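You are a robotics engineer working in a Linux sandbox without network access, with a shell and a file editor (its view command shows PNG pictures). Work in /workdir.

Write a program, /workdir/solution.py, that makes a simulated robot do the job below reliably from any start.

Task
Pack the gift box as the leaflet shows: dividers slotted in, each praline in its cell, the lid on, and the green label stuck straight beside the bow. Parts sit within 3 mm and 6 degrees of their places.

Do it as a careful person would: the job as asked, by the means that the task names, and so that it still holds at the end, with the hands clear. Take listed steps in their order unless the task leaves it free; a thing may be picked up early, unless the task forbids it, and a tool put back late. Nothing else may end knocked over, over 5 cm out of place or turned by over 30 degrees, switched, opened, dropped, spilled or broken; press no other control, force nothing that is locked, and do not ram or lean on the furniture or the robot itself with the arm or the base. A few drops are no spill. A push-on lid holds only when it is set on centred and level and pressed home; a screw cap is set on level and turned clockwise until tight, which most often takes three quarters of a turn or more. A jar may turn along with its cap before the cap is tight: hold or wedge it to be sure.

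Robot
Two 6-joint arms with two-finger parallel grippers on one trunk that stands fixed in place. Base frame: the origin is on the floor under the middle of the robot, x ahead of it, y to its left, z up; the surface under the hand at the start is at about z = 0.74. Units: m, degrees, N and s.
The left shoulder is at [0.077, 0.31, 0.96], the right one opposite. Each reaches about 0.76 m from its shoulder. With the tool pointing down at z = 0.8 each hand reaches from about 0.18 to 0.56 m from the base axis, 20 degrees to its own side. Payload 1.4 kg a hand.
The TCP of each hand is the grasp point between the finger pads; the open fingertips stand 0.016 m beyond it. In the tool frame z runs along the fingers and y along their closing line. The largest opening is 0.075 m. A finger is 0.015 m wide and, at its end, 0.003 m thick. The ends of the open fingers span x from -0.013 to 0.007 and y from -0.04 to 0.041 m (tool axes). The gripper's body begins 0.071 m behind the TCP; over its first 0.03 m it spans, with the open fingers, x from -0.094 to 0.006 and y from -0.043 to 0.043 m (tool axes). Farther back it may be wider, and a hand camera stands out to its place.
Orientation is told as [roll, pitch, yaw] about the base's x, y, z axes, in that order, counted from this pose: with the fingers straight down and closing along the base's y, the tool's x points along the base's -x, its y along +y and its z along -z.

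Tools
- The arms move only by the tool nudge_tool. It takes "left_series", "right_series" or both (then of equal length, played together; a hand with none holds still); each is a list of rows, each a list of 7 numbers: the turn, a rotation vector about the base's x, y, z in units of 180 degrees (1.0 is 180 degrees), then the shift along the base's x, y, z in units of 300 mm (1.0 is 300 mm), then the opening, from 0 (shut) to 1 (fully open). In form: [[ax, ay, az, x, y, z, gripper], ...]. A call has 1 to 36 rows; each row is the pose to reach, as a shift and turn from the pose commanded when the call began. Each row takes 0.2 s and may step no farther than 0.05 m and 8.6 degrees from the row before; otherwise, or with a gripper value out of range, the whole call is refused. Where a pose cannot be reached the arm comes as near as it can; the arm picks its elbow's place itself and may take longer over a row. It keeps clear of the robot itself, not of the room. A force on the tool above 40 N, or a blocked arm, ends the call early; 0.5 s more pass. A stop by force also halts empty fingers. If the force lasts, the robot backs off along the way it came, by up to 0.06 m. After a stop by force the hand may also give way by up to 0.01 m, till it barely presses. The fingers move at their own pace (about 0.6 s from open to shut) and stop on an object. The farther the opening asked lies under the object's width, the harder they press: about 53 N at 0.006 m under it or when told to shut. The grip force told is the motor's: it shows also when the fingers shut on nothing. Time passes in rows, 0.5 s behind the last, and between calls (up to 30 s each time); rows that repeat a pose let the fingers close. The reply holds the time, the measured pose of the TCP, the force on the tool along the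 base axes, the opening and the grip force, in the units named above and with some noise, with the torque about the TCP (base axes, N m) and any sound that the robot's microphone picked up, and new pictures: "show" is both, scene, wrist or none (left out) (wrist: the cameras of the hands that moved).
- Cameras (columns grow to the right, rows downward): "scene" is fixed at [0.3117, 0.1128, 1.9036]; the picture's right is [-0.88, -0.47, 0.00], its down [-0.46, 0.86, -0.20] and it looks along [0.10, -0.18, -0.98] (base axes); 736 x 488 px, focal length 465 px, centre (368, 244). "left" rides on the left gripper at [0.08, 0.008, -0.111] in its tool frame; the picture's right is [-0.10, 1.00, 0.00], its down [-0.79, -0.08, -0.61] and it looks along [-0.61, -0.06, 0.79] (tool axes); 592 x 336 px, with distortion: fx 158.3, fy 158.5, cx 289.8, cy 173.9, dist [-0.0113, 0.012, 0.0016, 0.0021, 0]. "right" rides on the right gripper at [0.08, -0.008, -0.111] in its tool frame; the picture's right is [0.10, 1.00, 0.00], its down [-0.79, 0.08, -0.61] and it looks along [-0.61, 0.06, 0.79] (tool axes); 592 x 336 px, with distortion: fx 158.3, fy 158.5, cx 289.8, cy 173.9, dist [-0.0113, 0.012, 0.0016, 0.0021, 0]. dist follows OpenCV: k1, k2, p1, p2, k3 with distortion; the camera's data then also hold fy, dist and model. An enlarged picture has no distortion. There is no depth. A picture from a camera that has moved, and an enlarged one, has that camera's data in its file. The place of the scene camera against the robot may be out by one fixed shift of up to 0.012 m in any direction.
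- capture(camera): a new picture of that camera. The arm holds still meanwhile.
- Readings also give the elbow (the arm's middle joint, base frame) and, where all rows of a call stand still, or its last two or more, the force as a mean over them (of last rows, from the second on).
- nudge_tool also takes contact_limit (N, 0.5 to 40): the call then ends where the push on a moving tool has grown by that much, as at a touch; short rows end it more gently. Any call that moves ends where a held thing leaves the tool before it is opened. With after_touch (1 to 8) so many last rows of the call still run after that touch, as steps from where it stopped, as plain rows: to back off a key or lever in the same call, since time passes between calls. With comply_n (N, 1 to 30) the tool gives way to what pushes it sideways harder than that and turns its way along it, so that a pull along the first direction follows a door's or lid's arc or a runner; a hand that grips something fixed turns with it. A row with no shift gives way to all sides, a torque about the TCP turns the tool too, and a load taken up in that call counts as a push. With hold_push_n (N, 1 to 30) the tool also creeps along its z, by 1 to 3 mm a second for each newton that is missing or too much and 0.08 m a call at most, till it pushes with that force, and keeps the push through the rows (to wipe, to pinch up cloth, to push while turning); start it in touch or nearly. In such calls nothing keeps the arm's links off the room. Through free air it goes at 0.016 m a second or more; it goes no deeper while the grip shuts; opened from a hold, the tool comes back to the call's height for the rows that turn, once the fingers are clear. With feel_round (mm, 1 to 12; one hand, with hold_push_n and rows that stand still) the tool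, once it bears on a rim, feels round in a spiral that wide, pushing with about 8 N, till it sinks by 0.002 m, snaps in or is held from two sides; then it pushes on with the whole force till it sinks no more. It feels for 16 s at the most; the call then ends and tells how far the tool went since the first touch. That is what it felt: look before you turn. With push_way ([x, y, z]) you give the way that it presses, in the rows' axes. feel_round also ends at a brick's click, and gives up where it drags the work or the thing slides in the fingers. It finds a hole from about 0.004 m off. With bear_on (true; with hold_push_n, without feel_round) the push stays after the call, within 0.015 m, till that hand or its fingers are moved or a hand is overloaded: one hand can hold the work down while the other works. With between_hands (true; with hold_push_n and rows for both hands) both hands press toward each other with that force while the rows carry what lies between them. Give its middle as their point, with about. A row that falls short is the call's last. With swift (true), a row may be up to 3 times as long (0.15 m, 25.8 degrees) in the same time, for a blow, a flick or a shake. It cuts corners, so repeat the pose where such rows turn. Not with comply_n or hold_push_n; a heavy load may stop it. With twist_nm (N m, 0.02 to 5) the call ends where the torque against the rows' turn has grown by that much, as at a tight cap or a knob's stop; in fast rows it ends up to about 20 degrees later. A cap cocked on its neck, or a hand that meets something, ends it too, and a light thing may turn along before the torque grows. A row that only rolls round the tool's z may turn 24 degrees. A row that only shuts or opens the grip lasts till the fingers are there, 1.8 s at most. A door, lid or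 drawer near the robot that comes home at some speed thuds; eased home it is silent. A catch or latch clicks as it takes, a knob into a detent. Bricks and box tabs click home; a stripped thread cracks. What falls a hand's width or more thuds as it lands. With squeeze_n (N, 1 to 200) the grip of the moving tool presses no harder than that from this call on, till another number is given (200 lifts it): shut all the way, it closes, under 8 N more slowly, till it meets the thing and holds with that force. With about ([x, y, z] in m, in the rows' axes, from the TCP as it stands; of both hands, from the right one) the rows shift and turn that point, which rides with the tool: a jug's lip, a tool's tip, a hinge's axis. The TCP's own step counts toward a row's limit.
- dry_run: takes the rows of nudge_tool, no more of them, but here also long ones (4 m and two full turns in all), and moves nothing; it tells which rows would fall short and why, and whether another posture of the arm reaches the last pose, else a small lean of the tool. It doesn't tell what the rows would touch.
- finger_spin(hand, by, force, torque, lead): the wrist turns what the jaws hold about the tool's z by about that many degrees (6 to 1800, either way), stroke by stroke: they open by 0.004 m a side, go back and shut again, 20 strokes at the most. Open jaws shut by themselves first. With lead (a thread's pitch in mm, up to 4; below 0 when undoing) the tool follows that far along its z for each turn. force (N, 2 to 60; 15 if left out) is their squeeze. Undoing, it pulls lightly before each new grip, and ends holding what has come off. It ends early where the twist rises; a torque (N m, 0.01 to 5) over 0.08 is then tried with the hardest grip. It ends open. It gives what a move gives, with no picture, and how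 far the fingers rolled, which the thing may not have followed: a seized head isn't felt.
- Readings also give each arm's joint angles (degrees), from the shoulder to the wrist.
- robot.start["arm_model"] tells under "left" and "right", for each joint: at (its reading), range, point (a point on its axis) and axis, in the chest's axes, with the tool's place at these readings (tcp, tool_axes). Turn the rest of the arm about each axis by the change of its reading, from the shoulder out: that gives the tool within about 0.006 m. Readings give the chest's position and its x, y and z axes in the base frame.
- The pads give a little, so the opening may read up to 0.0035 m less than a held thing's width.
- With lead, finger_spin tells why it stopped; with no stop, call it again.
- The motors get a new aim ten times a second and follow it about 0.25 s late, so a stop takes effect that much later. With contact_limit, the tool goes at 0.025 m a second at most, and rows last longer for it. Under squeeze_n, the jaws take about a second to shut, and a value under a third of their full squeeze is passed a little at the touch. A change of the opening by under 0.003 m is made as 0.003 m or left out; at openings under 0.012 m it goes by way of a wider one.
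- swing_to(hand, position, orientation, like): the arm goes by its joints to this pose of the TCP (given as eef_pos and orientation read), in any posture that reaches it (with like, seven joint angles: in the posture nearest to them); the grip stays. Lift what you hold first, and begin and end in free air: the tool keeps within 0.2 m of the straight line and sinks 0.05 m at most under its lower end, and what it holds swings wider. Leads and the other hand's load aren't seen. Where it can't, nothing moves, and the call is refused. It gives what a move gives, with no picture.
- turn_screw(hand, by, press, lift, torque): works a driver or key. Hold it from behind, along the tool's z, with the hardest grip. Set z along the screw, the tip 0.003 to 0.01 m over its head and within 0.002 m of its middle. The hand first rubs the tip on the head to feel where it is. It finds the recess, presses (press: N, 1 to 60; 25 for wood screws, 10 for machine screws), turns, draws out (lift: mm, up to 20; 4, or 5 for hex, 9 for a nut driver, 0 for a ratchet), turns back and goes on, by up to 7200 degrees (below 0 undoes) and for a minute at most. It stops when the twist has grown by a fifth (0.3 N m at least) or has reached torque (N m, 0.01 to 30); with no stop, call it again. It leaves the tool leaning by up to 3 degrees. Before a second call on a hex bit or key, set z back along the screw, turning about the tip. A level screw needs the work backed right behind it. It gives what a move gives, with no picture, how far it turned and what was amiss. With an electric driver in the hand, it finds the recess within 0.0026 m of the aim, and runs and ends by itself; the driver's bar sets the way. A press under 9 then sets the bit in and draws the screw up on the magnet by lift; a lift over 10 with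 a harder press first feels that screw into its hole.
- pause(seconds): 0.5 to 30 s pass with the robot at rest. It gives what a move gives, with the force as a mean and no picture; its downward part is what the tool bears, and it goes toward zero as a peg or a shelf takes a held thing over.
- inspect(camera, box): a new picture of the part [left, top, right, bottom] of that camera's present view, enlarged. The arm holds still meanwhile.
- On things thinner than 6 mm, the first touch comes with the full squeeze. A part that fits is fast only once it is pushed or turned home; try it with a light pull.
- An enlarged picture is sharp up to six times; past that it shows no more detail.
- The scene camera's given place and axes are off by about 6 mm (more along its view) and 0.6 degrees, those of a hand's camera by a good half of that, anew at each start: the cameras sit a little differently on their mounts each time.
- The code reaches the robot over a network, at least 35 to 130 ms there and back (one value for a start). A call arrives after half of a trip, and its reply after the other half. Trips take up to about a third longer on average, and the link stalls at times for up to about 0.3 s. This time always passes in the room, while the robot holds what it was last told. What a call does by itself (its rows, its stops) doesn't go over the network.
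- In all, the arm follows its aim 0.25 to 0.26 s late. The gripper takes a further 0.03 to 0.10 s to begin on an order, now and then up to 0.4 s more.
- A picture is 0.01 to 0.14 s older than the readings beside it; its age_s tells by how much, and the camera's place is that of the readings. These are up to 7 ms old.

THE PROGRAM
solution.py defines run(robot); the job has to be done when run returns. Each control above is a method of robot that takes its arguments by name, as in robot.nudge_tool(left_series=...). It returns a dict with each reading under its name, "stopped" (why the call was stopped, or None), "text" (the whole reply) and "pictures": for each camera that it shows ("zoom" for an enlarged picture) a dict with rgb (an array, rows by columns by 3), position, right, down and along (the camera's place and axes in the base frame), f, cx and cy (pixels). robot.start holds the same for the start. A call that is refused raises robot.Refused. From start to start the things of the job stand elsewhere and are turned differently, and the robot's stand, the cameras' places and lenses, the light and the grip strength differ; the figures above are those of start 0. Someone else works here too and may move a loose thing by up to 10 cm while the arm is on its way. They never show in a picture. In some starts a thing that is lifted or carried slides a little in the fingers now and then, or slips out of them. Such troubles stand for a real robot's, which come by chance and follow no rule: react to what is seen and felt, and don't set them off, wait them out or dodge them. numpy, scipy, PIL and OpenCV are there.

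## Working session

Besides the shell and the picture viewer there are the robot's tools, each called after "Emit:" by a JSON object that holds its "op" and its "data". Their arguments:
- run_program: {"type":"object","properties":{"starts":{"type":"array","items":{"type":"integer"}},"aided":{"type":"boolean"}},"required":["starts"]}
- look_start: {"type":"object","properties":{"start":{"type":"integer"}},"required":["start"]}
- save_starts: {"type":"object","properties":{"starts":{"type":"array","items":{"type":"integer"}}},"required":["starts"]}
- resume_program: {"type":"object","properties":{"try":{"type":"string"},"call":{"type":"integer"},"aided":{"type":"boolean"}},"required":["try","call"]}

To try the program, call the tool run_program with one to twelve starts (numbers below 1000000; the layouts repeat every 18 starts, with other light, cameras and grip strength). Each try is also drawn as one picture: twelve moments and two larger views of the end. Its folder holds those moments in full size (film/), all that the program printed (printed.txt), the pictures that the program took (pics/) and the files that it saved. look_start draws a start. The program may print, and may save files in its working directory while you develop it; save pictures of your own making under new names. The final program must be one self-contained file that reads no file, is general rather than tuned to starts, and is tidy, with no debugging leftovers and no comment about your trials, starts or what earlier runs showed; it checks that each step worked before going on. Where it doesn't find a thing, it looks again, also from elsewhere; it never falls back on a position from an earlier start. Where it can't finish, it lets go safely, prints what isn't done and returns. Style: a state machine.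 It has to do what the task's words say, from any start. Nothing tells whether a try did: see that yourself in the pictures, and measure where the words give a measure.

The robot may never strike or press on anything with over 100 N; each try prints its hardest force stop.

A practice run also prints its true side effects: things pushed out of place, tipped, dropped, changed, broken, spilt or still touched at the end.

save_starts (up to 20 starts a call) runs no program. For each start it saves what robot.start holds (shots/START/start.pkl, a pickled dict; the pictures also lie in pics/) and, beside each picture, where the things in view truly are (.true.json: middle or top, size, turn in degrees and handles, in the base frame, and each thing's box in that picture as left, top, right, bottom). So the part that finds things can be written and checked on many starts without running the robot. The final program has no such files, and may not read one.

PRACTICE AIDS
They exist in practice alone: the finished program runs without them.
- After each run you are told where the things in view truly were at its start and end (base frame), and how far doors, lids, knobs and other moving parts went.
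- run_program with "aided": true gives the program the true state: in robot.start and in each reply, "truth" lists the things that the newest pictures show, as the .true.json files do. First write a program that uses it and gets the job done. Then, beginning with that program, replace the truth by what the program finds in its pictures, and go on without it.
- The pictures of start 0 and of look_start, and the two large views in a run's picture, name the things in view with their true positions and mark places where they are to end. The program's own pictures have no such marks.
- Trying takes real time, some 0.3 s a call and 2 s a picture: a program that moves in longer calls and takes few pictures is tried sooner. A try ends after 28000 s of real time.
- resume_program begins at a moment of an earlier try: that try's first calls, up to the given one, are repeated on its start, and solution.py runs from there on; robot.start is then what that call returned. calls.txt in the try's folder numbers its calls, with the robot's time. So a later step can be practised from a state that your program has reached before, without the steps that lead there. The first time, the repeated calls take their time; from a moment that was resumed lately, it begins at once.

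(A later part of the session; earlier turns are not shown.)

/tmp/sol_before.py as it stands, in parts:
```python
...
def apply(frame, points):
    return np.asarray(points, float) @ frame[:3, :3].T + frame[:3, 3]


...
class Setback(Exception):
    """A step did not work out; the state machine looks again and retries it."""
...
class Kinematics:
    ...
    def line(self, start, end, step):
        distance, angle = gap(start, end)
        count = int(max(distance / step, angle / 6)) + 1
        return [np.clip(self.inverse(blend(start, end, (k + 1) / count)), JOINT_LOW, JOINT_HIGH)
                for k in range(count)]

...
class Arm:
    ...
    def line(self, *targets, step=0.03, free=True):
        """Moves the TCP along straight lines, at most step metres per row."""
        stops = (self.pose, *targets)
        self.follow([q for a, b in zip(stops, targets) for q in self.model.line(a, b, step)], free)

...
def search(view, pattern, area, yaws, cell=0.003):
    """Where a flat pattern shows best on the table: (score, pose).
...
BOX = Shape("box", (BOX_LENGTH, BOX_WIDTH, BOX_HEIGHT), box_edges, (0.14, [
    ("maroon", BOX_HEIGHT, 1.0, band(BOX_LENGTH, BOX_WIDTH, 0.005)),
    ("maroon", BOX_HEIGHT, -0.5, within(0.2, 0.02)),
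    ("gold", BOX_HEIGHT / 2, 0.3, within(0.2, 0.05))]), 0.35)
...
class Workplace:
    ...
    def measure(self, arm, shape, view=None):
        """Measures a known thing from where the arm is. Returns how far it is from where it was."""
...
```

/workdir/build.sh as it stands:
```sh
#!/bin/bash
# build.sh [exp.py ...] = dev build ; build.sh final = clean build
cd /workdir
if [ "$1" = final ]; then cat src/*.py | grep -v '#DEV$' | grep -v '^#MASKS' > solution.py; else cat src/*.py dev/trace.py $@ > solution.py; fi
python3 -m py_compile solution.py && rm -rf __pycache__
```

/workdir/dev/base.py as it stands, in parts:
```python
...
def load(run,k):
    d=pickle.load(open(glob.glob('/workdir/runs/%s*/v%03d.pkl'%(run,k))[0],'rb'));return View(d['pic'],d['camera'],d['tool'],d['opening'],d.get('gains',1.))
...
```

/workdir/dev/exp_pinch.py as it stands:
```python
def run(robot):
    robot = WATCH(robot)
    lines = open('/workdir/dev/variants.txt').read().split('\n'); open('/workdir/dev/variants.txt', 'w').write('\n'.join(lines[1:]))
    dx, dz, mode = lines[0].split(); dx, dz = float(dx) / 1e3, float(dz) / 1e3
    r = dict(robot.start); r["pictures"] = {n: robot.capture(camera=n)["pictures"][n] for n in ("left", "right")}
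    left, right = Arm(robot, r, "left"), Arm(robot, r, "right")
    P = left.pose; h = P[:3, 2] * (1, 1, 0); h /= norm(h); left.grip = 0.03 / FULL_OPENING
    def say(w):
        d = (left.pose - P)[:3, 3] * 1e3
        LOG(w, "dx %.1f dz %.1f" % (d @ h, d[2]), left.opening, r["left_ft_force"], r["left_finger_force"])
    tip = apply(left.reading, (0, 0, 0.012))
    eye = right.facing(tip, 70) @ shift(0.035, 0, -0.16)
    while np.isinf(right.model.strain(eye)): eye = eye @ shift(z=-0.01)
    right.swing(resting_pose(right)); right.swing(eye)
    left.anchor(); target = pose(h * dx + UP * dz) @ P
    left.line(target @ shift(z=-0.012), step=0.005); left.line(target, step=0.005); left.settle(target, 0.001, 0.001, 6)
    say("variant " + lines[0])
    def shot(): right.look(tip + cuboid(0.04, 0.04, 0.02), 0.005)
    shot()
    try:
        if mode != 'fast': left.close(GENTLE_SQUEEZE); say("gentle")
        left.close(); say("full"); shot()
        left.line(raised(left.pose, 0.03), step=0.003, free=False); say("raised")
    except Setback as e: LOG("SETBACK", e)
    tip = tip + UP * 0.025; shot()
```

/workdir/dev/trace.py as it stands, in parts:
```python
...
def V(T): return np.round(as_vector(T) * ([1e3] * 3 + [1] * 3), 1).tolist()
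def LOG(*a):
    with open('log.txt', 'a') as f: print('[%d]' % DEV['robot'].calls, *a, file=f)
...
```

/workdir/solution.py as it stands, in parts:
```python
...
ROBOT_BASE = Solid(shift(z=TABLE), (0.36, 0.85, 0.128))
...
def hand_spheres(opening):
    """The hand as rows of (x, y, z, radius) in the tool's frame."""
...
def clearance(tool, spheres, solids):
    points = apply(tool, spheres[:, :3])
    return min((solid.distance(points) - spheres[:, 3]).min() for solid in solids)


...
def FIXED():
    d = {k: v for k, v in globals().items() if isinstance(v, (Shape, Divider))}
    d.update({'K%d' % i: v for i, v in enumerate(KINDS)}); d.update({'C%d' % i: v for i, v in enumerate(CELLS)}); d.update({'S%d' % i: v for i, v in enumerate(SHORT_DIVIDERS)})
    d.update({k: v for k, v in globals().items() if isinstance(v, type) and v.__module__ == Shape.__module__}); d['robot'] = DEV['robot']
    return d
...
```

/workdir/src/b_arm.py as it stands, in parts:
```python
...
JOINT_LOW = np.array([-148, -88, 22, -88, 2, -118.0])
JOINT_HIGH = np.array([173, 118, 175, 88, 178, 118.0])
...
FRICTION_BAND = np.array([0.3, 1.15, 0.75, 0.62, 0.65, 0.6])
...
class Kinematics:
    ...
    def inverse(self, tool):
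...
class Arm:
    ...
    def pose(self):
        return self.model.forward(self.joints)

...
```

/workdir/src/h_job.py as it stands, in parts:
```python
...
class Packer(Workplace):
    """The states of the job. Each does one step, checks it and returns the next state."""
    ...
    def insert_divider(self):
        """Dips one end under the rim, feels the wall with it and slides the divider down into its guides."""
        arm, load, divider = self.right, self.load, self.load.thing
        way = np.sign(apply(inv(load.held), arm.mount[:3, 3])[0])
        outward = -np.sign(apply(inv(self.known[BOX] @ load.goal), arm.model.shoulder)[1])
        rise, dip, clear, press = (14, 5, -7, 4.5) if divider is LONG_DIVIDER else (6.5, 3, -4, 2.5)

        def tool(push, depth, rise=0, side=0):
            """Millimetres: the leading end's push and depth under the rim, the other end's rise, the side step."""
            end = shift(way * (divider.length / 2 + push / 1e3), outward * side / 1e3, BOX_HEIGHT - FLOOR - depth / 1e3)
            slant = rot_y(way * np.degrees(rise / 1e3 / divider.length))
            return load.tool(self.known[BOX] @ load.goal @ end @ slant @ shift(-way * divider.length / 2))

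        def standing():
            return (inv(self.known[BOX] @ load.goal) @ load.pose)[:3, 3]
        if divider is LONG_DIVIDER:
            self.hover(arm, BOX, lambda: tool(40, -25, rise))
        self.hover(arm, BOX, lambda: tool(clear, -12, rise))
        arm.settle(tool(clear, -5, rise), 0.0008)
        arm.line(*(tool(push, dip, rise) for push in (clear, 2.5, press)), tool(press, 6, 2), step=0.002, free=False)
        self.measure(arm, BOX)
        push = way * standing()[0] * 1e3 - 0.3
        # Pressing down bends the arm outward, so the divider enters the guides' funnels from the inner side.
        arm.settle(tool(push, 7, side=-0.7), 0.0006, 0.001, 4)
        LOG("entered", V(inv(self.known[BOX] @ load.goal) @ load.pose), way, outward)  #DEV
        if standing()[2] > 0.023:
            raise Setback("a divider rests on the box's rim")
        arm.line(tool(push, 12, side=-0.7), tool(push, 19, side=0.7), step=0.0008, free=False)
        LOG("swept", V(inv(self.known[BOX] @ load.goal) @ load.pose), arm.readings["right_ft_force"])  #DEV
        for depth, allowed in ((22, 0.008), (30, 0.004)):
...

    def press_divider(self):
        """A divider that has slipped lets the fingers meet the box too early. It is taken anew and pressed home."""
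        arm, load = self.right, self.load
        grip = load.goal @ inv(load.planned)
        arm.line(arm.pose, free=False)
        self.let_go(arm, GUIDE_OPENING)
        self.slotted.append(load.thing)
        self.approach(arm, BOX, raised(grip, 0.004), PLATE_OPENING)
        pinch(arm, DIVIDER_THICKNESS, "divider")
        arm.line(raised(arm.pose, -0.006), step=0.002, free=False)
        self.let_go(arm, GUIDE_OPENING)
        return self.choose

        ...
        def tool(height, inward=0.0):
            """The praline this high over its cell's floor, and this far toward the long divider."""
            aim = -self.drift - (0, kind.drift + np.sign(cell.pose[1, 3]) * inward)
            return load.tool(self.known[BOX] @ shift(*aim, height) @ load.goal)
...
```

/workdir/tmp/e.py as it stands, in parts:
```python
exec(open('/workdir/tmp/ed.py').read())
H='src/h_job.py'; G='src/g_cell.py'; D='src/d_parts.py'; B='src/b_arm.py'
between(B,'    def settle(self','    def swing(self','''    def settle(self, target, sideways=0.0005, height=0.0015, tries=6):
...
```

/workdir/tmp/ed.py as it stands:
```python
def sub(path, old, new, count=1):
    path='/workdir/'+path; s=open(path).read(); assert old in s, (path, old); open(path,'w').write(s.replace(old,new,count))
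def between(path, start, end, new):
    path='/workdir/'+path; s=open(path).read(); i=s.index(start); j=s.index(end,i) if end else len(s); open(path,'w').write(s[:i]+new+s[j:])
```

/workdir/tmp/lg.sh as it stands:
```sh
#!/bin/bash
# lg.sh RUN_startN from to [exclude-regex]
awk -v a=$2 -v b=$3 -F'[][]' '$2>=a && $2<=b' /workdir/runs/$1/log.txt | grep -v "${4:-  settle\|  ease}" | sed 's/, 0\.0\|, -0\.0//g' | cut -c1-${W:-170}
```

View /workdir/tmp/a.png

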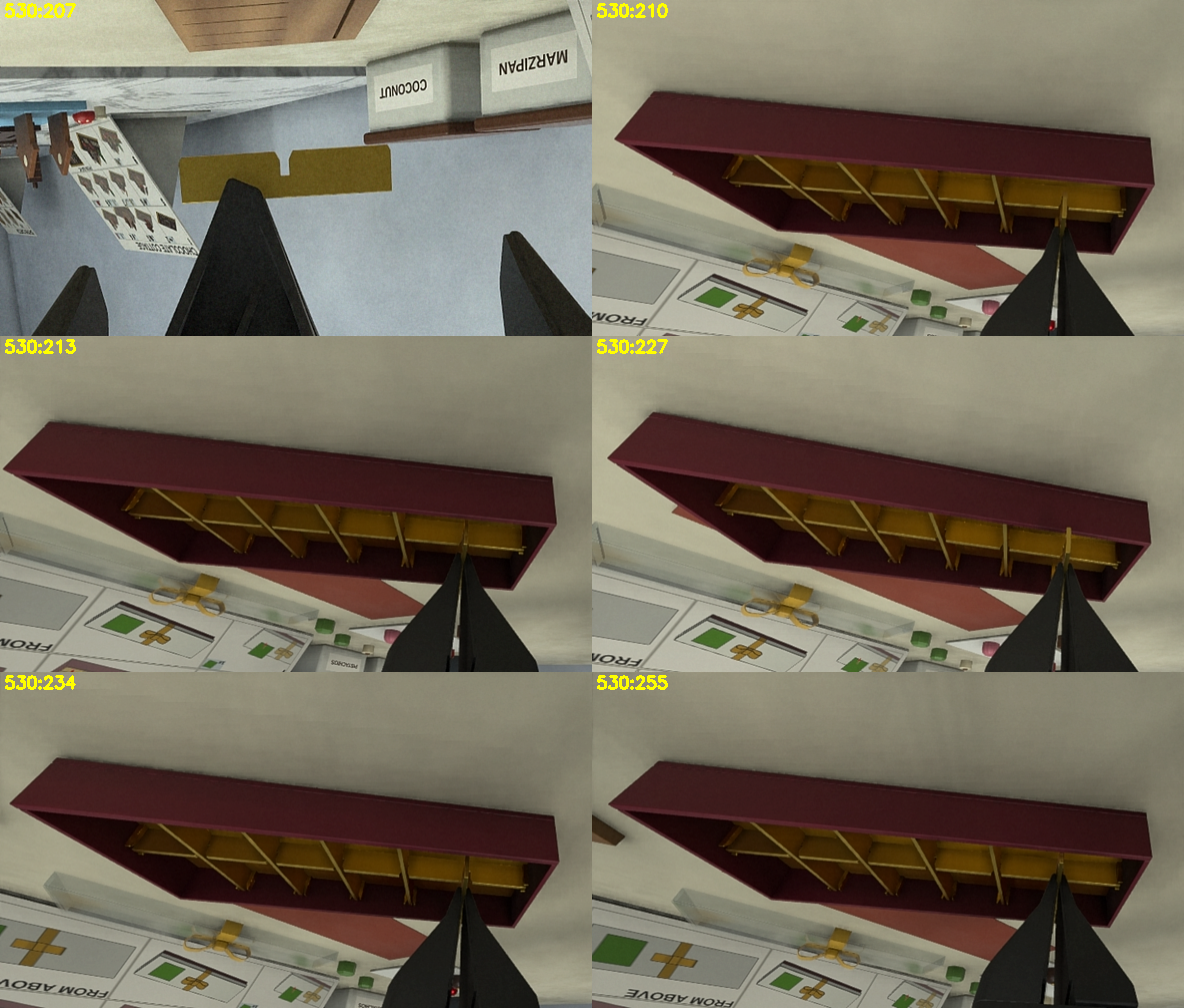

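```bash
cd /workdir; cat > tmp/t1.py <<'EOF'
import re,glob,numpy as np
rows={k:[] for k in range(6)}
for f in sorted(glob.glob('/workdir/runs/074_*/log.txt')+glob.glob('/workdir/runs/064_*/log.txt')):
    L=open(f).read().split('\n'); k=0
    for i,l in enumerate(L):
        if 'opened 0.001' in l and k<6 and 'height' in L[i-1]+L[i-2]: k+=1
        if ' entered ' in l:
            j=i
            while 'measure box' not in L[j]: j-=1
            m=j-1
            while 'measure box' not in L[m]: m-=1
            s=[x for x in L[j:i] if 'settle' in x][0]
            n=[float(x) for x in re.findall(r'-?\d+\.\d*',s)]
            e=eval(re.search(r'entered (\[.*\])',l).group(1)); way=float(l.split()[-2])
            b1=eval(re.search(r'(\[[^\[]*\])$',L[j]).group(1)); b0=eval(re.search(r'(\[[^\[]*\])$',L[m]).group(1))
            last=[x for x in L[i:i+5] if 'height' in x]
            fx=eval(re.search(r'height (\[.*?\])',last[-1]).group(1))[0] if last else np.nan
            rows[k].append((n[2], way*e[0], way*fx, b1[5]-b0[5], np.hypot(b1[0]-b0[0],b1[1]-b0[1])))
np.set_printoptions(precision=1,suppress=True,linewidth=200)
for k,v in rows.items():
    v=np.array(v); print(k)
    for name,c in zip(('zerr','push','final','dyaw','moved'),v.T): print('  ',name,c)
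EOF
python tmp/t1.py
```

```text
0
   zerr [-1.7 -0.6 -2.8 -0.8 -2.2 -2.7 -3.  -1.1 -1.5 -0.2 -2.3 -2.4 -2.1 -2.9 -1.6 -1.3]
   push [-2.3 -0.2 -0.5 -1.   2.   1.9 -0.9  4.5 -0.  -1.9  1.9 -2.6  3.   3.4 -0.8  0.1]
   final [-2.2  1.  -0.7  0.1  3.6  2.  -0.7  5.   0.4 -1.5  3.2 -3.8  3.9  3.6 -0.2  0.4]
   dyaw [-0.8 -1.  -0.5 -0.6 -0.5 -1.  -0.6 -0.1 -0.5 -0.4 -0.4 -0.4 -0.9 -0.7 -0.9 -1.1]
   moved [5.2 3.9 2.4 3.3 0.  0.1 2.3 0.6 3.2 4.1 0.7 3.  0.7 1.3 4.5 3.4]
1
   zerr [-3.  -1.1 -2.7 -1.7 -3.3 -1.1 -4.  -2.  -1.3 -1.3 -2.1 -1.4 -0.3 -2.2 -1.6 -2.1]
   push [-1.6 -0.7 -1.  -1.8 -0.5  0.  -1.1 -1.6 -1.4 -0.8 -1.6 -0.5 -0.7 -1.2 -0.4 -1.7]
   final [-1.2 -1.6 -0.3 -1.2 -0.6 -0.2 -0.5 -2.1  0.1 -0.6 -1.2 -0.1 -1.4 -0.6  0.6 -2.5]
   dyaw [ 0.   0.3  0.1  0.1  0.1  0.3  0.1  0.6  0.4 -0.2  0.6  0.   0.3  0.2  0.2  0.2]
   moved [0.9 1.6 0.9 1.  0.9 0.6 1.4 2.4 1.4 1.6 2.3 0.7 1.7 1.1 0.6 0.6]
2
   zerr [-2.6 -2.7 -2.9 -1.7 -3.2 -1.6 -1.3 -3.2 -2.  -3.5 -2.  -1.1 -1.6 -1.6 -0.9 -2.1]
   push [-0.5 -0.8 -0.2 -0.9 -0.   0.7  0.1 -1.4 -0.7 -0.1 -1.  -0.   0.  -1.   0.6 -1.2]
   final [-0.2 -1.3 -0.5 -0.2  0.6  0.8  1.2 -1.  -0.2 -0.4 -1.9  0.8 -0.6 -1.   1.1 -0.5]
   dyaw [ 0.1  0.  -0.1  0.2 -0.1  0.1 -0.2 -0.2  0.1 -0.1  0.  -0.1  0.   0.1  0.1  0.1]
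   moved [0.8 1.  0.9 1.1 1.1 0.4 2.6 2.3 1.1 1.9 1.9 0.6 0.7 1.9 1.  1.6]
3
   zerr [-1.2 -0.7 -2.6 -1.9 -2.7 -1.4 -0.9 -2.6 -3.  -2.9 -1.4 -1.3 -1.2 -1.1 -0.8 -1.9]
   push [-0.8 -0.8 -1.2 -1.2 -0.2 -0.  -0.  -1.4 -2.  -1.3 -1.6  0.  -0.1 -0.1 -0.9 -2.2]
   final [-0.1 -2.2 -1.7 -0.2 -0.3 -0.8  0.8 -1.9 -2.  -0.7 -0.5  0.1 -1.1 -0.2 -0.3 -2. ]
   dyaw [ 0.3  0.3  0.4  0.1  0.4  0.1 -0.3  0.8  0.2  0.2  0.4  0.5  0.4  0.   0.2  0.9]
   moved [1.4 1.6 1.5 1.1 1.3 0.8 0.5 1.9 0.9 1.  1.5 0.5 1.1 0.5 1.3 2. ]
4
   zerr [-2.3 -3.  -4.  -0.8 -2.1 -1.4 -2.7 -2.4 -4.4 -3.6 -2.5 -2.6 -3.  -3.4 -0.4 -1.5]
   push [-1.2 -0.4 -1.  -1.4 -0.3  0.1 -0.5 -1.  -0.5 -0.8 -1.3 -0.1 -0.4 -1.3  0.1 -1.1]
   final [ 0.6 -1.  -0.6 -0.7 -1.5 -1.1 -0.4 -1.3 -1.7 -0.6 -0.8 -0.6 -1.2  0.4  0.7 -1.4]
   dyaw [-0.5 -0.2 -0.4 -0.7 -0.1 -0.3  0.  -0.6 -0.3 -0.3 -0.8  0.  -0.9 -0.3 -0.3 -0.5]
   moved [1.4 0.9 1.  1.7 0.8 1.3 0.9 2.  1.5 1.3 1.8 0.8 1.8 1.5 1.3 1.8]
5
   zerr [ 0.  -1.3 -1.2 -3.2 -1.2 -0.3 -5.8 -5.  -0.9 -1.4 -2.2 -0.4 -1.  -0.9 -1.9 -1.6  0.8 -1.9]
   push [  0.2  -0.7  -0.5  -1.9  -0.9  -0.1 -16.8 -13.    1.9  -1.2  -0.4  -0.1  -0.4  -0.1  -0.2   0.3   0.2  -1.8]
   final [-1.3 -0.  -0.3 -1.2 -0.2  0.2  nan  nan  0.4 -1.2  0.8 -0.3 -0.6  1.1 -0.8  0.6  1.  -0.7]
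   dyaw [ 0.5  1.   1.3  0.  -0.2  0.  -0.1 -0.9  0.2  0.8  0.9  0.1  0.6  0.6  0.2  0.3  0.5  0.1]
   moved [1.2 2.1 2.1 0.8 0.4 1.1 1.7 1.6 1.7 1.9 1.7 1.1 1.3 0.6 0.6 1.2 1.3 1.2]
```

```bash
cd /workdir; cat > tmp/e1.py <<'EOF'
exec(open('tmp/ed.py').read())
sub('src/h_job.py','''        arm.line(*(tool(push, dip, rise) for push in (clear, 2.5, press)), tool(press, 6, 2), step=0.002, free=False)
        self.measure(arm, BOX)
        push = way''','''        for push in (press, press + 2, press + 4):
            arm.line(*(tool(step, dip, rise) for step in (clear, 2.5, push)), tool(push, 6, 2), step=0.002, free=False)
            self.measure(arm, BOX)
            LOG("hooked", V(inv(self.known[BOX] @ load.goal) @ load.pose), arm.readings["right_ft_force"])  #DEV
            if standing()[2] < 0.0228:
                break
        push = way''')
sub('src/h_job.py','else (6.5, 3, -4, 2.5)','else (6.5, 3, -4, 3)')
EOF
python tmp/e1.py; cat > dev/exp_div.py <<'EOF'
def survey_far(self): return None
Packer.survey_far = survey_far
EOF
echo /workdir/runs/074_start530/ck207.pkl > dev/resume.txt; ./build.sh dev/exp_div.py; sed -n 308,352p src/h_job.py
```

```text
    def insert_divider(self):
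        """Dips one end under the rim, feels the wall with it and slides the divider down into its guides."""
        arm, load, divider = self.right, self.load, self.load.thing
        way = np.sign(apply(inv(load.held), arm.mount[:3, 3])[0])
        outward = -np.sign(apply(inv(self.known[BOX] @ load.goal), arm.model.shoulder)[1])
        rise, dip, clear, press = (14, 5, -7, 4.5) if divider is LONG_DIVIDER else (6.5, 3, -4, 3)

        def tool(push, depth, rise=0, side=0):
            """Millimetres: the leading end's push and depth under the rim, the other end's rise, the side step."""
            end = shift(way * (divider.length / 2 + push / 1e3), outward * side / 1e3, BOX_HEIGHT - FLOOR - depth / 1e3)
            slant = rot_y(way * np.degrees(rise / 1e3 / divider.length))
            return load.tool(self.known[BOX] @ load.goal @ end @ slant @ shift(-way * divider.length / 2))

        def standing():
            return (inv(self.known[BOX] @ load.goal) @ load.pose)[:3, 3]
        if divider is LONG_DIVIDER:
            self.hover(arm, BOX, lambda: tool(40, -25, rise))
        self.hover(arm, BOX, lambda: tool(clear, -12, rise))
        arm.settle(tool(clear, -5, rise), 0.0008)
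        for push in (press, press + 2, press + 4):
            arm.line(*(tool(step, dip, rise) for step in (clear, 2.5, push)), tool(push, 6, 2), step=0.002, free=False)
            self.measure(arm, BOX)
            LOG("hooked", V(inv(self.known[BOX] @ load.goal) @ load.pose), arm.readings["right_ft_force"])  #DEV
            if standing()[2] < 0.0228:
                break
        push = way * standing()[0] * 1e3 - 0.3
        # Pressing down bends the arm outward, so the divider enters the guides' funnels from the inner side.
        arm.settle(tool(push, 7, side=-0.7), 0.0006, 0.001, 4)
        LOG("entered", V(inv(self.known[BOX] @ load.goal) @ load.pose), way, outward)  #DEV
        if standing()[2] > 0.023:
            raise Setback("a divider rests on the box's rim")
        arm.line(tool(push, 12, side=-0.7), tool(push, 19, side=0.7), step=0.0008, free=False)
        LOG("swept", V(inv(self.known[BOX] @ load.goal) @ load.pose), arm.readings["right_ft_force"])  #DEV
        for depth, allowed in ((22, 0.008), (30, 0.004)):
            arm.line(tool(push, depth), step=0.003, free=False)
            LOG("height", V(inv(self.known[BOX] @ load.goal) @ load.pose), arm.readings["right_ft_force"])  #DEV
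            if standing()[2] > allowed:
                slid, turned = gap(inv(load.held), inv(load.planned))
                if standing()[2] < 0.012 and (slid > 0.003 or turned > 5):
                    return self.press_divider
                raise Setback("a divider stands %.0f mm high" % (standing()[2] * 1e3))
        self.let_go(arm, GUIDE_OPENING)
        self.slotted.append(divider)
        return self.choose
```

Emit:
{"op": "resume_program", "data": {"try": "074_start530", "call": 207}}

```text
start 530: the program ran to its end; ended at 496 s after 38 calls; force stops 0; side effects: none; picture: runs/075_start530/film.png
truly, at the start (base frame, m): praline box middle [0.39, -0.141, 0.756], turned 58.0 degrees; long divider middle [0.587, -0.408, 0.752], turned -60.0 degrees; short divider middle [0.464, -0.364, 0.752], turned 30.0 degrees; short divider middle [0.49, -0.407, 0.752], turned 30.0 degrees; short divider middle [0.515, -0.45, 0.752], turned 30.0 degrees; short divider middle [0.54, -0.493, 0.752], turned 30.0 degrees; short divider middle [0.566, -0.536, 0.752], turned 30.0 degrees; dark dome praline middle [0.488, 0.151, 0.756], turned -90.0 degrees; dark dome praline middle [0.478, 0.096, 0.756], turned -87.0 degrees; white nut praline middle [0.666, 0.287, 0.749], turned 34.0 degrees; white nut praline middle [0.72, 0.213, 0.749], turned 92.0 degrees; square milk praline middle [0.466, 0.283, 0.755], turned -40.0 degrees; square milk praline middle [0.41, 0.111, 0.75], turned -170.0 degrees; pink fluted praline middle [0.577, 0.156, 0.756], turned 22.0 degrees; pink fluted praline middle [0.545, 0.094, 0.756], turned -90.0 degrees; green pistachio praline middle [0.692, 0.114, 0.75], turned 154.0 degrees
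truly, at the end (base frame, m): praline box middle [0.363, -0.158, 0.756], turned -38.0 degrees; long divider middle [0.363, -0.158, 0.753], turned -38.0 degrees; short divider middle [0.425, -0.206, 0.753], turned 52.0 degrees; short divider middle [0.393, -0.182, 0.753], turned 52.0 degrees; short divider middle [0.363, -0.158, 0.753], turned 52.0 degrees; short divider middle [0.331, -0.134, 0.753], turned 52.0 degrees; short divider middle [0.302, -0.109, 0.752], turned 52.0 degrees; dark dome praline middle [0.488, 0.151, 0.756], turned -90.0 degrees; dark dome praline middle [0.478, 0.096, 0.756], turned -87.0 degrees; white nut praline middle [0.666, 0.287, 0.749], turned 34.0 degrees; white nut praline middle [0.72, 0.213, 0.749], turned 92.0 degrees; square milk praline middle [0.466, 0.283, 0.755], turned -40.0 degrees; square milk praline middle [0.41, 0.111, 0.75], turned -170.0 degrees; pink fluted praline middle [0.577, 0.156, 0.756], turned 22.0 degrees; pink fluted praline middle [0.545, 0.094, 0.756], turned -90.0 degrees; green pistachio praline middle [0.692, 0.114, 0.75], turned 154.0 degrees
Not done: pack a dark dome praline (2 times), pack a white nut praline (2 times), pack a square milk praline (2 times), pack a pink fluted praline (2 times), pack a green pistachio praline (2 times), pack a red dome praline (2 times), put the lid on, stick the label on
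```

```bash
cd /workdir; tmp/lg.sh 075_start530 0 999 XXX
```

```text
[207] STATE insert_divider 422.1 0
[210] measure box 0.65 [361.2, -161.3, 741.0, 0.6, -0.3, 148.1]
[210]   settle [ 2.89  7.07 -1.73] [ 0.42 -0.72  0.43]
[211]   settle [1.78 0.36 0.34] [ 0.06  0.03 -0.2 ]
[212]   settle [-0.13 -0.36 -0.51] [-0.19  0.38 -0.2 ]
[214] measure box 0.63 [360.6, -161.2, 740.8, 0.6, 0.4, 147.6]
[214] hooked [2.8, -1.9, 25.2, 0.1, -3.5, 0.7] [-0.4, -0.5, -0.4]
[216] measure box 0.63 [360.7, -160.7, 740.5, 0.6, 0.3, 147.1]
[216] hooked [1.3, -2.2, 25.6, -0.4, -3.0, 0.7] [0.3, 0.7, 0.8]
[218] measure box 0.64 [359.8, -160.9, 740.6, 0.6, 0.3, 146.8]
[218] hooked [1.3, -3.5, 25.2, -0.3, -3.1, 0.3] [-0.3, -0.8, 2.4]
[218]   settle [-2.73  3.59 -5.05] [-2.47  1.98 -0.27]
[219]   settle [-8.44 -6.69 -5.65] [-1.49  2.04 -0.2 ]
[220]   settle [-8.51 -6.49 -4.86] [-1.53  1.97 -0.14]
[221]   settle [-8.19 -6.07 -3.47] [-1.69  2.28 -0.05]
[222] entered [11.8, -3.7, 23.7, -0.7, -2.3] -1.0 -1.0
[222] SETBACK a divider rests on the box's rim
[222] STATE recover 450.3 34
[226] STATE choose 455.7 40
[226] STATE show_divider 455.7 40
[229] shown 0.84 0.83 [-0.4, 0.1, -0.7, 2.3, 0.3] [5.8, -3.4, -0.2, -1.9]
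[229] STATE insert_divider 463.7 46
[232] measure box 0.67 [359.6, -155.4, 740.8, 0.4, -0.3, 141.2]
[232] recognise box 1.03 0.66 [359.5, -155.2, 740.7, 0.2, -0.2, 141.1]
[234] measure box 0.63 [359.7, -154.6, 740.7, 0.1, -0.3, 141.3]
[234]   settle [ 3.86  4.12 -3.99] [ 0.42 -1.2   0.2 ]
[235]   settle [1.6  1.43 1.89] [ 0.74 -0.65  0.23]
[236]   settle [0.5  0.52 1.43] [ 0.48 -0.34 -0.12]
[238] measure box 0.63 [359.0, -156.4, 740.9, 0.4, -0.3, 141.6]
[238] hooked [-1.5, 21.0, -0.3, -1.6, -0.4] [0.0, 0.1, 0.2]
[238]   settle [ 0.18  1.04 -1.39] [-1.05  1.19  0.39]
[239]   settle [-0.39  0.97  0.05] [ 0.08  0.04 -0.01]
[240]   settle [-0.1   0.47 -0.04] [ 0.01  0.1  -0.11]
[240] entered [-1.4, 0.3, 19.1, -0.1, -0.1, 0.1] -1.0 -1.0
[241] swept [-1.0, -0.5, 7.3, 0.2] [0.2, 1.6, 0.2]
[242] height [-0.2, 0.3, 3.9, 0.2, 0.1, 0.1] [0.3, 1.1, 0.1]
[243] height [0.2, 0.3, 2.3, 0.2, -0.1] [-1.1, -0.8, 9.8]
[244] opened 0.0011 0.0083
[245] STATE choose 495.7 78
[245] STATE survey_far 495.7 78
```

```bash
cd /workdir; cat > dev/off.py <<'EOF'
# offline helper: exec(open('dev/off.py').read()); job = ck('074_start530', 217)
exec(open('/workdir/solution.py').read())
DEV['robot'] = None
def LOG(*a): print(*a)
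def TRACE(*a): pass
def ck(run, n):
    fixed = FIXED()
    class U(pickle.Unpickler):
        def persistent_load(self, k): return fixed[k]
    return U(open('/workdir/runs/%s/ck%03d.pkl' % (run, n), 'rb')).load()[0]
EOF
cat > tmp/t2.py <<'EOF'
exec(open('/workdir/dev/off.py').read())
print(JOINT_LOW, JOINT_HIGH, FRICTION_BAND)
for run,n in (('075_start530',222),('074_start530',217),('074_start530',238)):
    j=ck(run,n); a=j.right
    print(run,n,'joints',a.joints-a.offsets,'off',a.offsets,'\n cmd',a.stated.inverse(a.command),'\n',a.readings['right_joint angles'],a.readings['right_ft_force'],a.readings['right_torque'])
    print(' tcp',V(a.pose),'cam',V(a.pose@a.mount)[:3],'clear base',clearance(a.pose,hand_spheres(0.002),[ROBOT_BASE]),'held',V(inv(j.load.held)), 'tilt', np.degrees(np.arccos(-a.pose[2,2])))
    print(a.readings['text'][:100])
EOF
python tmp/t2.py; sed -n 1,80p src/b_arm.py; grep -n "ROBOT_BASE =" -B2 -A2 src/*.py
```

```text
[-148.  -88.   22.  -88.    2. -118.] [173. 118. 175.  88. 178. 118.] [0.3  1.15 0.75 0.62 0.65 0.6 ]
075_start530 222 joints [ 32.83   8.7  146.84  -2.82  78.05 -21.51] off [ 0.    0.85  0.39  0.23  1.35 -0.07] 
 cmd [ 33.11   8.99 146.88  -0.62  78.38 -21.31] 
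 [32.8, 8.7, 0.0, 146.8, -2.7, 78.1, -21.5] [0.4, 0.8, 2.2] [0.1, -0.11, -0.01]
 tcp [292.4, -128.1, 791.1, -73.5, 135.8, 17.7] cam [230.9, -233.2, 852.6] clear base 0.019486707647162833 held [-20.7, 0.0, 23.1, 0.0, 154.1, 0.0] tilt 27.771941499309104
time_s: 450.3
left_eef_pos: [0.298, 0.4041, 0.9485]
left_orientation: [0.2, -12.6, 20.2]
left_ft_for
074_start530 217 joints [ 32.4    8.89 146.52  -2.88  76.94 -23.15] off [ 0.    0.85  0.39  0.23  1.35 -0.07] 
 cmd [ 32.39   9.28 146.71  -0.25  77.8  -23.18] 
 [32.4, 9.0, 0.0, 146.5, -2.9, 76.9, -23.2] [-0.2, -0.4, 1.9] [0.16, -0.09, 0.01]
 tcp [294.6, -126.8, 791.8, -75.1, 134.5, 18.6] cam [235.5, -233.9, 852.0] clear base 0.02433928474135168 held [-20.7, 0.0, 23.1, 0.0, 154.1, 0.0] tilt 28.356385313886506
time_s: 441.7
left_eef_pos: [0.2975, 0.404, 0.9485]
left_orientation: [0.2, -12.6, 20.1]
left_ft_for
074_start530 238 joints [ 36.65  10.86 143.88  -2.36  83.08 -12.42] off [ 0.    0.85  0.39  0.23  1.35 -0.07] 
 cmd [ 36.53  11.17 144.03   0.23  82.98 -12.67] 
 [36.6, 10.8, 0.0, 143.9, -2.3, 83.0, -12.4] [0.3, -0.8, 2.9] [0.1, -0.13, -0.01]
 tcp [295.3, -112.4, 790.8, -66.0, 140.2, 14.9] cam [222.9, -208.7, 854.6] clear base 0.010827168768547325 held [-20.4, 0.0, 23.2, 0.0, 155.5, 0.0] tilt 26.694942074687443
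time_s: 479.8
left_eef_pos: [0.3011, 0.4025, 0.9526]
left_orientation: [0.2, -12.7, 20.1]
left_ft_fo

# ---------------------------------------------------------------------------- the arms

FINGERS_DOWN = rot_y(180)
FULL_OPENING, LEAST_OPENING = 0.075, 0.0035
FINGERTIP = 0.016
# A finger's cross-sections along the tool's z: (z, x of its slanted edge, thickness).
FINGER_SECTIONS = np.array([(FINGERTIP, -0.005, 0.003), (-0.009, -0.029, 0.008),
                            (-0.03, -0.052, 0.017), (-0.068, -0.094, 0.027)])
UPPER_ARM, FOREARM, WRIST = 0.264, (0.245, 0.06), 0.074
WRIST_TO_TCP = shift(0.1663, 0, -0.044) @ rot_y(90)
TCP_TO_WRIST = inv(WRIST_TO_TCP)
JOINT_LOW = np.array([-148, -88, 22, -88, 2, -118.0])
JOINT_HIGH = np.array([173, 118, 175, 88, 178, 118.0])
COMFORT = np.array([20, 20, 40, 20, 20, 20.0])
FRICTION_BAND = np.array([0.3, 1.15, 0.75, 0.62, 0.65, 0.6])
ALL_BUT_ELBOW, SMOOTH_JOINTS = [0, 1, 3, 4, 5], [0, 3, 4, 5]


class Kinematics:
    """Closed-form model of one arm; side is 1 for the left and -1 for the right one."""

    def __init__(self, side, displacement=0.0):
        self.side = side
        self.shoulder = np.array([0.06, 0.3 * side, 0.96]) + displacement

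    def forward(self, q):
        s = self.side
        return (pose(self.shoulder, (0, 0, -s * q[0])) @ pose((0.02, 0, 0), (0, q[1], 0))
                @ pose((0, 0, UPPER_ARM), (0, q[2] - 90, 0))
                @ pose((FOREARM[0], 0, FOREARM[1]), (0, q[3], 0))
                @ pose((WRIST, 0, 0), (0, 0, s * (q[4] - 90))) @ rot_x(-s * q[5]) @ WRIST_TO_TCP)

    def inverse(self, tool):
        wrist = tool @ TCP_TO_WRIST
        x, y, z = (wrist[:3, 3] - self.shoulder).tolist()
        azimuth = heading((x, y))
        m = (rot_z(-azimuth) @ wrist).tolist()
        pitch = math.atan2(-m[2][0], m[0][0])
        swing, roll = heading((math.hypot(m[0][0], m[2][0]), m[1][0])), heading((m[1][1], -m[1][2]))
        out, rise = math.hypot(x, y) - 0.02 - WRIST * math.cos(pitch), z + WRIST * math.sin(pitch)
        a, b, d = UPPER_ARM, math.hypot(*FOREARM), math.hypot(out, rise)
        bend, lift = (math.degrees(math.acos(max(-1, min(cosine, 1))))
                      for cosine in ((d * d - a * a - b * b) / (2 * a * b), (a * a + d * d - b * b) / (2 * a * d)))
        upper, elbow = 90 - heading((out, rise)) - lift, bend + heading(FOREARM)
        return np.array([-self.side * azimuth, upper, elbow, math.degrees(pitch) - upper - elbow + 90,
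                         90 + self.side * swing, -self.side * roll])

    def nearest(self, tool, q, free, height_weight=1.0, tip=(0, 0, 0)):
        """Joint angles that put a point of the tool where this pose has it, moving only the free joints."""
        def miss(angles):
            now = self.forward(angles)
            return np.r_[(apply(tool, tip) - apply(now, tip)) * [1e3, 1e3, 1e3 * height_weight],
                         rotation_vector(tool @ inv(now)) * [0.3, 0.3, 1.5]]
        q = q.copy()
        for _ in range(2):
            error = miss(q)
            slopes = np.array([error - miss(q + 0.01 * np.eye(6)[j]) for j in free]).T / 0.01
            q[free] += np.linalg.lstsq(slopes, error, rcond=None)[0]
        return q

    def strain(self, tool):
        """What it costs to hold this pose: nothing while all joints are well within their range."""
        q = self.inverse(tool)
        margins = np.minimum(q - JOINT_LOW, JOINT_HIGH - q)
        return np.inf if margins.min() < 2 else float(np.square(np.maximum(1 - margins / COMFORT, 0)).sum())

    def line(self, start, end, step):
        distance, angle = gap(start, end)
        count = int(max(distance / step, angle / 6)) + 1
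        return [np.clip(self.inverse(blend(start, end, (k + 1) / count)), JOINT_LOW, JOINT_HIGH)
                for k in range(count)]

    def azimuth(self, point):
        return heading(np.asarray(point)[:2] - self.shoulder[:2])

    def radius(self, point):
        return norm(np.asarray(point)[:2] - self.shoulder[:2])


src/f_room.py-20-
src/f_room.py-21-TABLE_TOP = Solid(shift(z=TABLE), (9, 9, 0))
src/f_room.py:22:ROBOT_BASE = Solid(shift(z=TABLE), (0.36, 0.85, 0.128))
src/f_room.py-23-
src/f_room.py-24-
```

```bash
cd /workdir; cat > dev/exp_div2.py <<'EOF'
def survey_far(self): return None
Packer.survey_far = survey_far
import inspect as _i
_src = open('/workdir/src/h_job.py').read()
_s = _src[_src.index("    def insert_divider"):_src.index("    def press_divider")]
_lines = open('/workdir/dev/variants.txt').read().split('\n'); open('/workdir/dev/variants.txt', 'w').write('\n'.join(_lines[1:]))
_s = _s.replace("(6.5, 3, -4, 3)", _lines[0])
_s = _s.replace("            arm.line(*(tool(step, dip, rise) for step in (clear, 2.5, push)), tool(push, 6, 2), step=0.002, free=False)\n",
"""            for step in (clear, push):
                arm.line(tool(step, dip, rise), step=0.002, free=False); self.measure(arm, BOX)
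                P = inv(self.known[BOX] @ load.goal) @ load.pose
                LOG("dipped", V(P), "ends", apply(P, [(way * divider.length / 2, 0, 0), (-way * divider.length / 2, 0, 0)])[:, 2] * 1e3, arm.readings["right_ft_force"], arm.stated.inverse(arm.command) - arm.joints + arm.offsets)
            arm.line(tool(push, 6, 2), step=0.002, free=False)
""")
exec("class _X:\n" + _s); Packer.insert_divider = _X.insert_divider
EOF
printf '(6.5, 3, -4, 3)\n(10, 3, -4, 3)\n' > dev/variants.txt; ./build.sh dev/exp_div2.py
```

```text
(no output)
```

Emit:
{"op": "resume_program", "data": {"try": "074_start530", "call": 207}}

```text
start 530: the program ran to its end; ended at 461 s after 25 calls; force stops 0; side effects: none; picture: runs/076_start530/film.png
truly, at the start (base frame, m): praline box middle [0.39, -0.141, 0.756], turned 58.0 degrees; long divider middle [0.587, -0.408, 0.752], turned -60.0 degrees; short divider middle [0.464, -0.364, 0.752], turned 30.0 degrees; short divider middle [0.49, -0.407, 0.752], turned 30.0 degrees; short divider middle [0.515, -0.45, 0.752], turned 30.0 degrees; short divider middle [0.54, -0.493, 0.752], turned 30.0 degrees; short divider middle [0.566, -0.536, 0.752], turned 30.0 degrees; dark dome praline middle [0.488, 0.151, 0.756], turned -90.0 degrees; dark dome praline middle [0.478, 0.096, 0.756], turned -87.0 degrees; white nut praline middle [0.666, 0.287, 0.749], turned 34.0 degrees; white nut praline middle [0.72, 0.213, 0.749], turned 92.0 degrees; square milk praline middle [0.466, 0.283, 0.755], turned -40.0 degrees; square milk praline middle [0.41, 0.111, 0.75], turned -170.0 degrees; pink fluted praline middle [0.577, 0.156, 0.756], turned 22.0 degrees; pink fluted praline middle [0.545, 0.094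, 0.756], turned -90.0 degrees; green pistachio praline middle [0.692, 0.114, 0.75], turned 154.0 degrees
truly, at the end (base frame, m): praline box middle [0.364, -0.165, 0.756], turned -31.0 degrees; long divider middle [0.364, -0.165, 0.753], turned -31.0 degrees; short divider middle [0.432, -0.206, 0.753], turned 59.0 degrees; short divider middle [0.397, -0.186, 0.753], turned 59.0 degrees; short divider middle [0.364, -0.165, 0.753], turned 59.0 degrees; short divider middle [0.33, -0.145, 0.753], turned 59.0 degrees; short divider middle [0.297, -0.124, 0.752], turned 59.0 degrees; dark dome praline middle [0.488, 0.151, 0.756], turned -90.0 degrees; dark dome praline middle [0.478, 0.096, 0.756], turned -87.0 degrees; white nut praline middle [0.666, 0.287, 0.749], turned 34.0 degrees; white nut praline middle [0.72, 0.213, 0.749], turned 92.0 degrees; square milk praline middle [0.466, 0.283, 0.755], turned -40.0 degrees; square milk praline middle [0.41, 0.111, 0.75], turned -170.0 degrees; pink fluted praline middle [0.577, 0.156, 0.756], turned 22.0 degrees; pink fluted praline middle [0.545, 0.094, 0.756], turned -90.0 degrees; green pistachio praline middle [0.692, 0.114, 0.75], turned 154.0 degrees
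Not done: pack a dark dome praline (2 times), pack a white nut praline (2 times), pack a square milk praline (2 times), pack a pink fluted praline (2 times), pack a green pistachio praline (2 times), pack a red dome praline (2 times), put the lid on, stick the label on
```

Emit:
{"op": "resume_program", "data": {"try": "074_start530", "call": 207}}

```text
start 530: the program ran to its end; ended at 466 s after 30 calls; force stops 0; side effects: none; picture: runs/077_start530/film.png
truly, at the start (base frame, m): praline box middle [0.39, -0.141, 0.756], turned 58.0 degrees; long divider middle [0.587, -0.408, 0.752], turned -60.0 degrees; short divider middle [0.464, -0.364, 0.752], turned 30.0 degrees; short divider middle [0.49, -0.407, 0.752], turned 30.0 degrees; short divider middle [0.515, -0.45, 0.752], turned 30.0 degrees; short divider middle [0.54, -0.493, 0.752], turned 30.0 degrees; short divider middle [0.566, -0.536, 0.752], turned 30.0 degrees; dark dome praline middle [0.488, 0.151, 0.756], turned -90.0 degrees; dark dome praline middle [0.478, 0.096, 0.756], turned -87.0 degrees; white nut praline middle [0.666, 0.287, 0.749], turned 34.0 degrees; white nut praline middle [0.72, 0.213, 0.749], turned 92.0 degrees; square milk praline middle [0.466, 0.283, 0.755], turned -40.0 degrees; square milk praline middle [0.41, 0.111, 0.75], turned -170.0 degrees; pink fluted praline middle [0.577, 0.156, 0.756], turned 22.0 degrees; pink fluted praline middle [0.545, 0.094, 0.756], turned -90.0 degrees; green pistachio praline middle [0.692, 0.114, 0.75], turned 154.0 degrees
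truly, at the end (base frame, m): praline box middle [0.36, -0.167, 0.756], turned -30.0 degrees; long divider middle [0.36, -0.167, 0.753], turned -30.0 degrees; short divider middle [0.429, -0.206, 0.753], turned 60.0 degrees; short divider middle [0.394, -0.186, 0.753], turned 60.0 degrees; short divider middle [0.36, -0.167, 0.753], turned 61.0 degrees; short divider middle [0.326, -0.148, 0.753], turned 61.0 degrees; short divider middle [0.293, -0.128, 0.752], turned 60.0 degrees; dark dome praline middle [0.488, 0.151, 0.756], turned -90.0 degrees; dark dome praline middle [0.478, 0.096, 0.756], turned -87.0 degrees; white nut praline middle [0.666, 0.287, 0.749], turned 34.0 degrees; white nut praline middle [0.72, 0.213, 0.749], turned 92.0 degrees; square milk praline middle [0.466, 0.283, 0.755], turned -40.0 degrees; square milk praline middle [0.41, 0.111, 0.75], turned -170.0 degrees; pink fluted praline middle [0.577, 0.156, 0.756], turned 22.0 degrees; pink fluted praline middle [0.545, 0.094, 0.756], turned -90.0 degrees; green pistachio praline middle [0.692, 0.114, 0.75], turned 154.0 degrees
Not done: pack a dark dome praline (2 times), pack a white nut praline (2 times), pack a square milk praline (2 times), pack a pink fluted praline (2 times), pack a green pistachio praline (2 times), pack a red dome praline (2 times), put the lid on, stick the label on
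```

```bash
cd /workdir; for r in 076 077; do tmp/lg.sh ${r}_start530 0 999 "settle\|STATE" | head -24; echo; done
```

```text
[210] measure box 0.65 [361.3, -161.2, 740.8, 0.6, -0.3, 148.2]
[214] measure box 0.64 [361.0, -161.7, 740.7, 0.8, 148.2]
[214] dipped [2.7, 1.8, 26.1, -4.9] ends [22.82 29.29] [0.5, -0.7, -1.3] [ 0.01  0.05 -0.46 -0.4  -0.03  0.09]
[216] measure box 0.64 [361.3, -162.4, 740.6, 0.8, -0.1, 148.1]
[216] dipped [-1.8, 2.5, 27.7, -0.1, -5.2, 0.3] ends [24.35 31.12] [-1.4, 0.1, -0.4] [-0.27  0.23 -0.49  0.11 -0.12 -0.15]
[218] measure box 0.63 [361.0, -162.5, 740.7, 0.6, 0.3, 147.9]
[218] hooked [4.4, -2.9, 25.8, -3.0, 0.2] [0.5, 0.3, 0.5]
[220] measure box 0.64 [361.1, -161.9, 740.8, 0.7, 148.0]
[220] dipped [2.2, 2.2, 25.6, 0.2, -4.6, 0.2] ends [22.6  28.67] [0.1, 0.5, -0.2] [ 0.08 -0.06 -0.46 -0.3   0.25  0.23]
[222] measure box 0.65 [360.8, -163.4, 740.9, 0.6, -0.2, 148.5]
[222] dipped [-2.0, 1.0, 27.3, 0.1, -5.1, -0.4] ends [23.97 30.59] [-0.3, -0.4, -0.3] [ 0.14  0.02 -0.32  0.    0.16  0.1 ]
[224] measure box 0.63 [359.9, -162.3, 741.0, 0.7, 148.8]
[224] hooked [-1.6, -3.3, 22.2, -0.1, -2.6, -0.4] [0.4, -0.5, -0.6]
[227] entered [-1.0, 0.8, 20.0, -0.1] -1.0 -1.0
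[228] swept [-3.7, 1.1, 5.6, 0.3, 0.1, -0.1] [-0.8, -0.3, -2.0]
[229] height [-0.7, -0.2, 3.9, 0.2, 0.1] [0.3, 0.1, 0.8]
[230] height [-0.3, -0.1, 2.0, -0.2, -0.1] [-2.1, -2.4, 10.3]
[231] opened 0.0011 0.0083

[210] measure box 0.66 [361.1, -161.0, 740.9, 0.8, -0.2, 148.3]
[213] measure box 0.67 [361.2, -161.3, 740.9, 0.7, -0.3, 148.2]
[213] dipped [1.8, 1.5, 26.5, 0.3, -7.1, 0.1] ends [21.8  31.12] [0.2, -0.2, -0.6] [ 0.06 -0.25 -0.34 -0.42 -0.12  0.04]
[215] measure box 0.68 [361.4, -162.5, 740.8, 0.6, -0.4, 147.9]
[215] dipped [0.1, 1.2, 30.8, -0.3, -8.1, 0.4] ends [25.53 36.14] [-0.7, -0.1, -0.3] [-0.25  0.47 -0.28  0.02 -0.17 -0.18]
[217] measure box 0.64 [360.7, -160.9, 740.6, 0.6, 0.4, 147.4]
[217] hooked [2.3, -1.9, 25.5, -0.1, -3.6, 0.8] [-0.8, -0.3, 1.1]
[219] measure box 0.64 [361.6, -162.1, 740.7, 0.7, -0.1, 147.2]
[219] dipped [5.1, 1.6, 29.0, -0.5, -7.5, 0.5] ends [24.06 33.86] [-0.9, -0.1, -0.5] [-0.11  0.21 -0.2  -0.28 -0.27  0.23]
[221] measure box 0.67 [361.2, -162.6, 741.0, 0.6, -0.4, 147.5]
[221] dipped [-2.0, -0.3, 29.5, -0.3, -8.1, -0.4] ends [24.22 34.75] [-0.2, 0.3, 0.1] [ 0.    0.23 -0.45  0.48 -0.06 -0.14]
[223] measure box 0.64 [360.4, -161.4, 740.5, 0.6, 0.4, 147.4]
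[223] hooked [2.1, -3.5, 25.4, -0.1, -3.5, 0.5] [0.6, 0.2, 1.2]
[225] measure box 0.67 [360.8, -162.0, 741.0, 0.7, -0.3, 147.5]
[225] dipped [2.4, 0.9, 27.1, -0.5, -7.3] ends [22.37 31.89] [-0.4, -0.9, 0.6] [ 0.28  0.33 -0.84  0.12 -0.05  0.43]
[227] measure box 0.68 [358.7, -163.6, 741.1, 0.7, -0.4, 149.2]
[227] dipped [-1.6, -0.7, 29.4, -0.2, -8.0, -1.7] ends [24.19 34.61] [-0.9, 0.9] [ 0.09  0.26 -0.3  -0.14  0.   -0.16]
[229] measure box 0.63 [357.2, -163.7, 741.0, 0.8, 150.1]
[229] hooked [-1.4, -2.3, 23.0, -0.2, -2.8, -1.1] [-0.2, 0.1, -0.3]
[232] entered [-0.7, 0.6, 20.0, -0.1, -0.2, 0.2] -1.0 -1.0
[233] swept [-3.9, 1.5, 4.1, 0.1, 0.4] [-0.5, 1.0, -0.5]
[234] height [-1.7, 1.2, 2.8, 0.2, 0.1] [0.3, -0.4, 0.9]
[235] height [-1.3, 1.0, 1.7, -0.1] [-2.6, -2.9, 13.5]
[236] opened 0.0011 0.0083
```

```bash
cd /workdir; cat > tmp/e1.py <<'EOF'
exec(open('tmp/ed.py').read())
between('src/h_job.py','        for push in (press, press + 2, press + 4):','        push = way','''        # The arm drifts outward as it lowers the other end. If that end lands on the rim, it pushes on meanwhile.
        for more in (0, 3, 6):
            arm.line(*(tool(push, dip, rise) for push in (clear, 2.5, press)), tool(press + more, 6, 2),
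                     step=0.002, free=False)
            self.measure(arm, BOX)
            LOG("hooked", V(inv(self.known[BOX] @ load.goal) @ load.pose), arm.readings["right_ft_force"])  #DEV
            if standing()[2] < 0.0236:
                break
        else:
            raise Setback("a divider does not get under the box's rim")
''')
EOF
python tmp/e1.py; ./build.sh dev/exp_div.py
```

```text
(no output)
```

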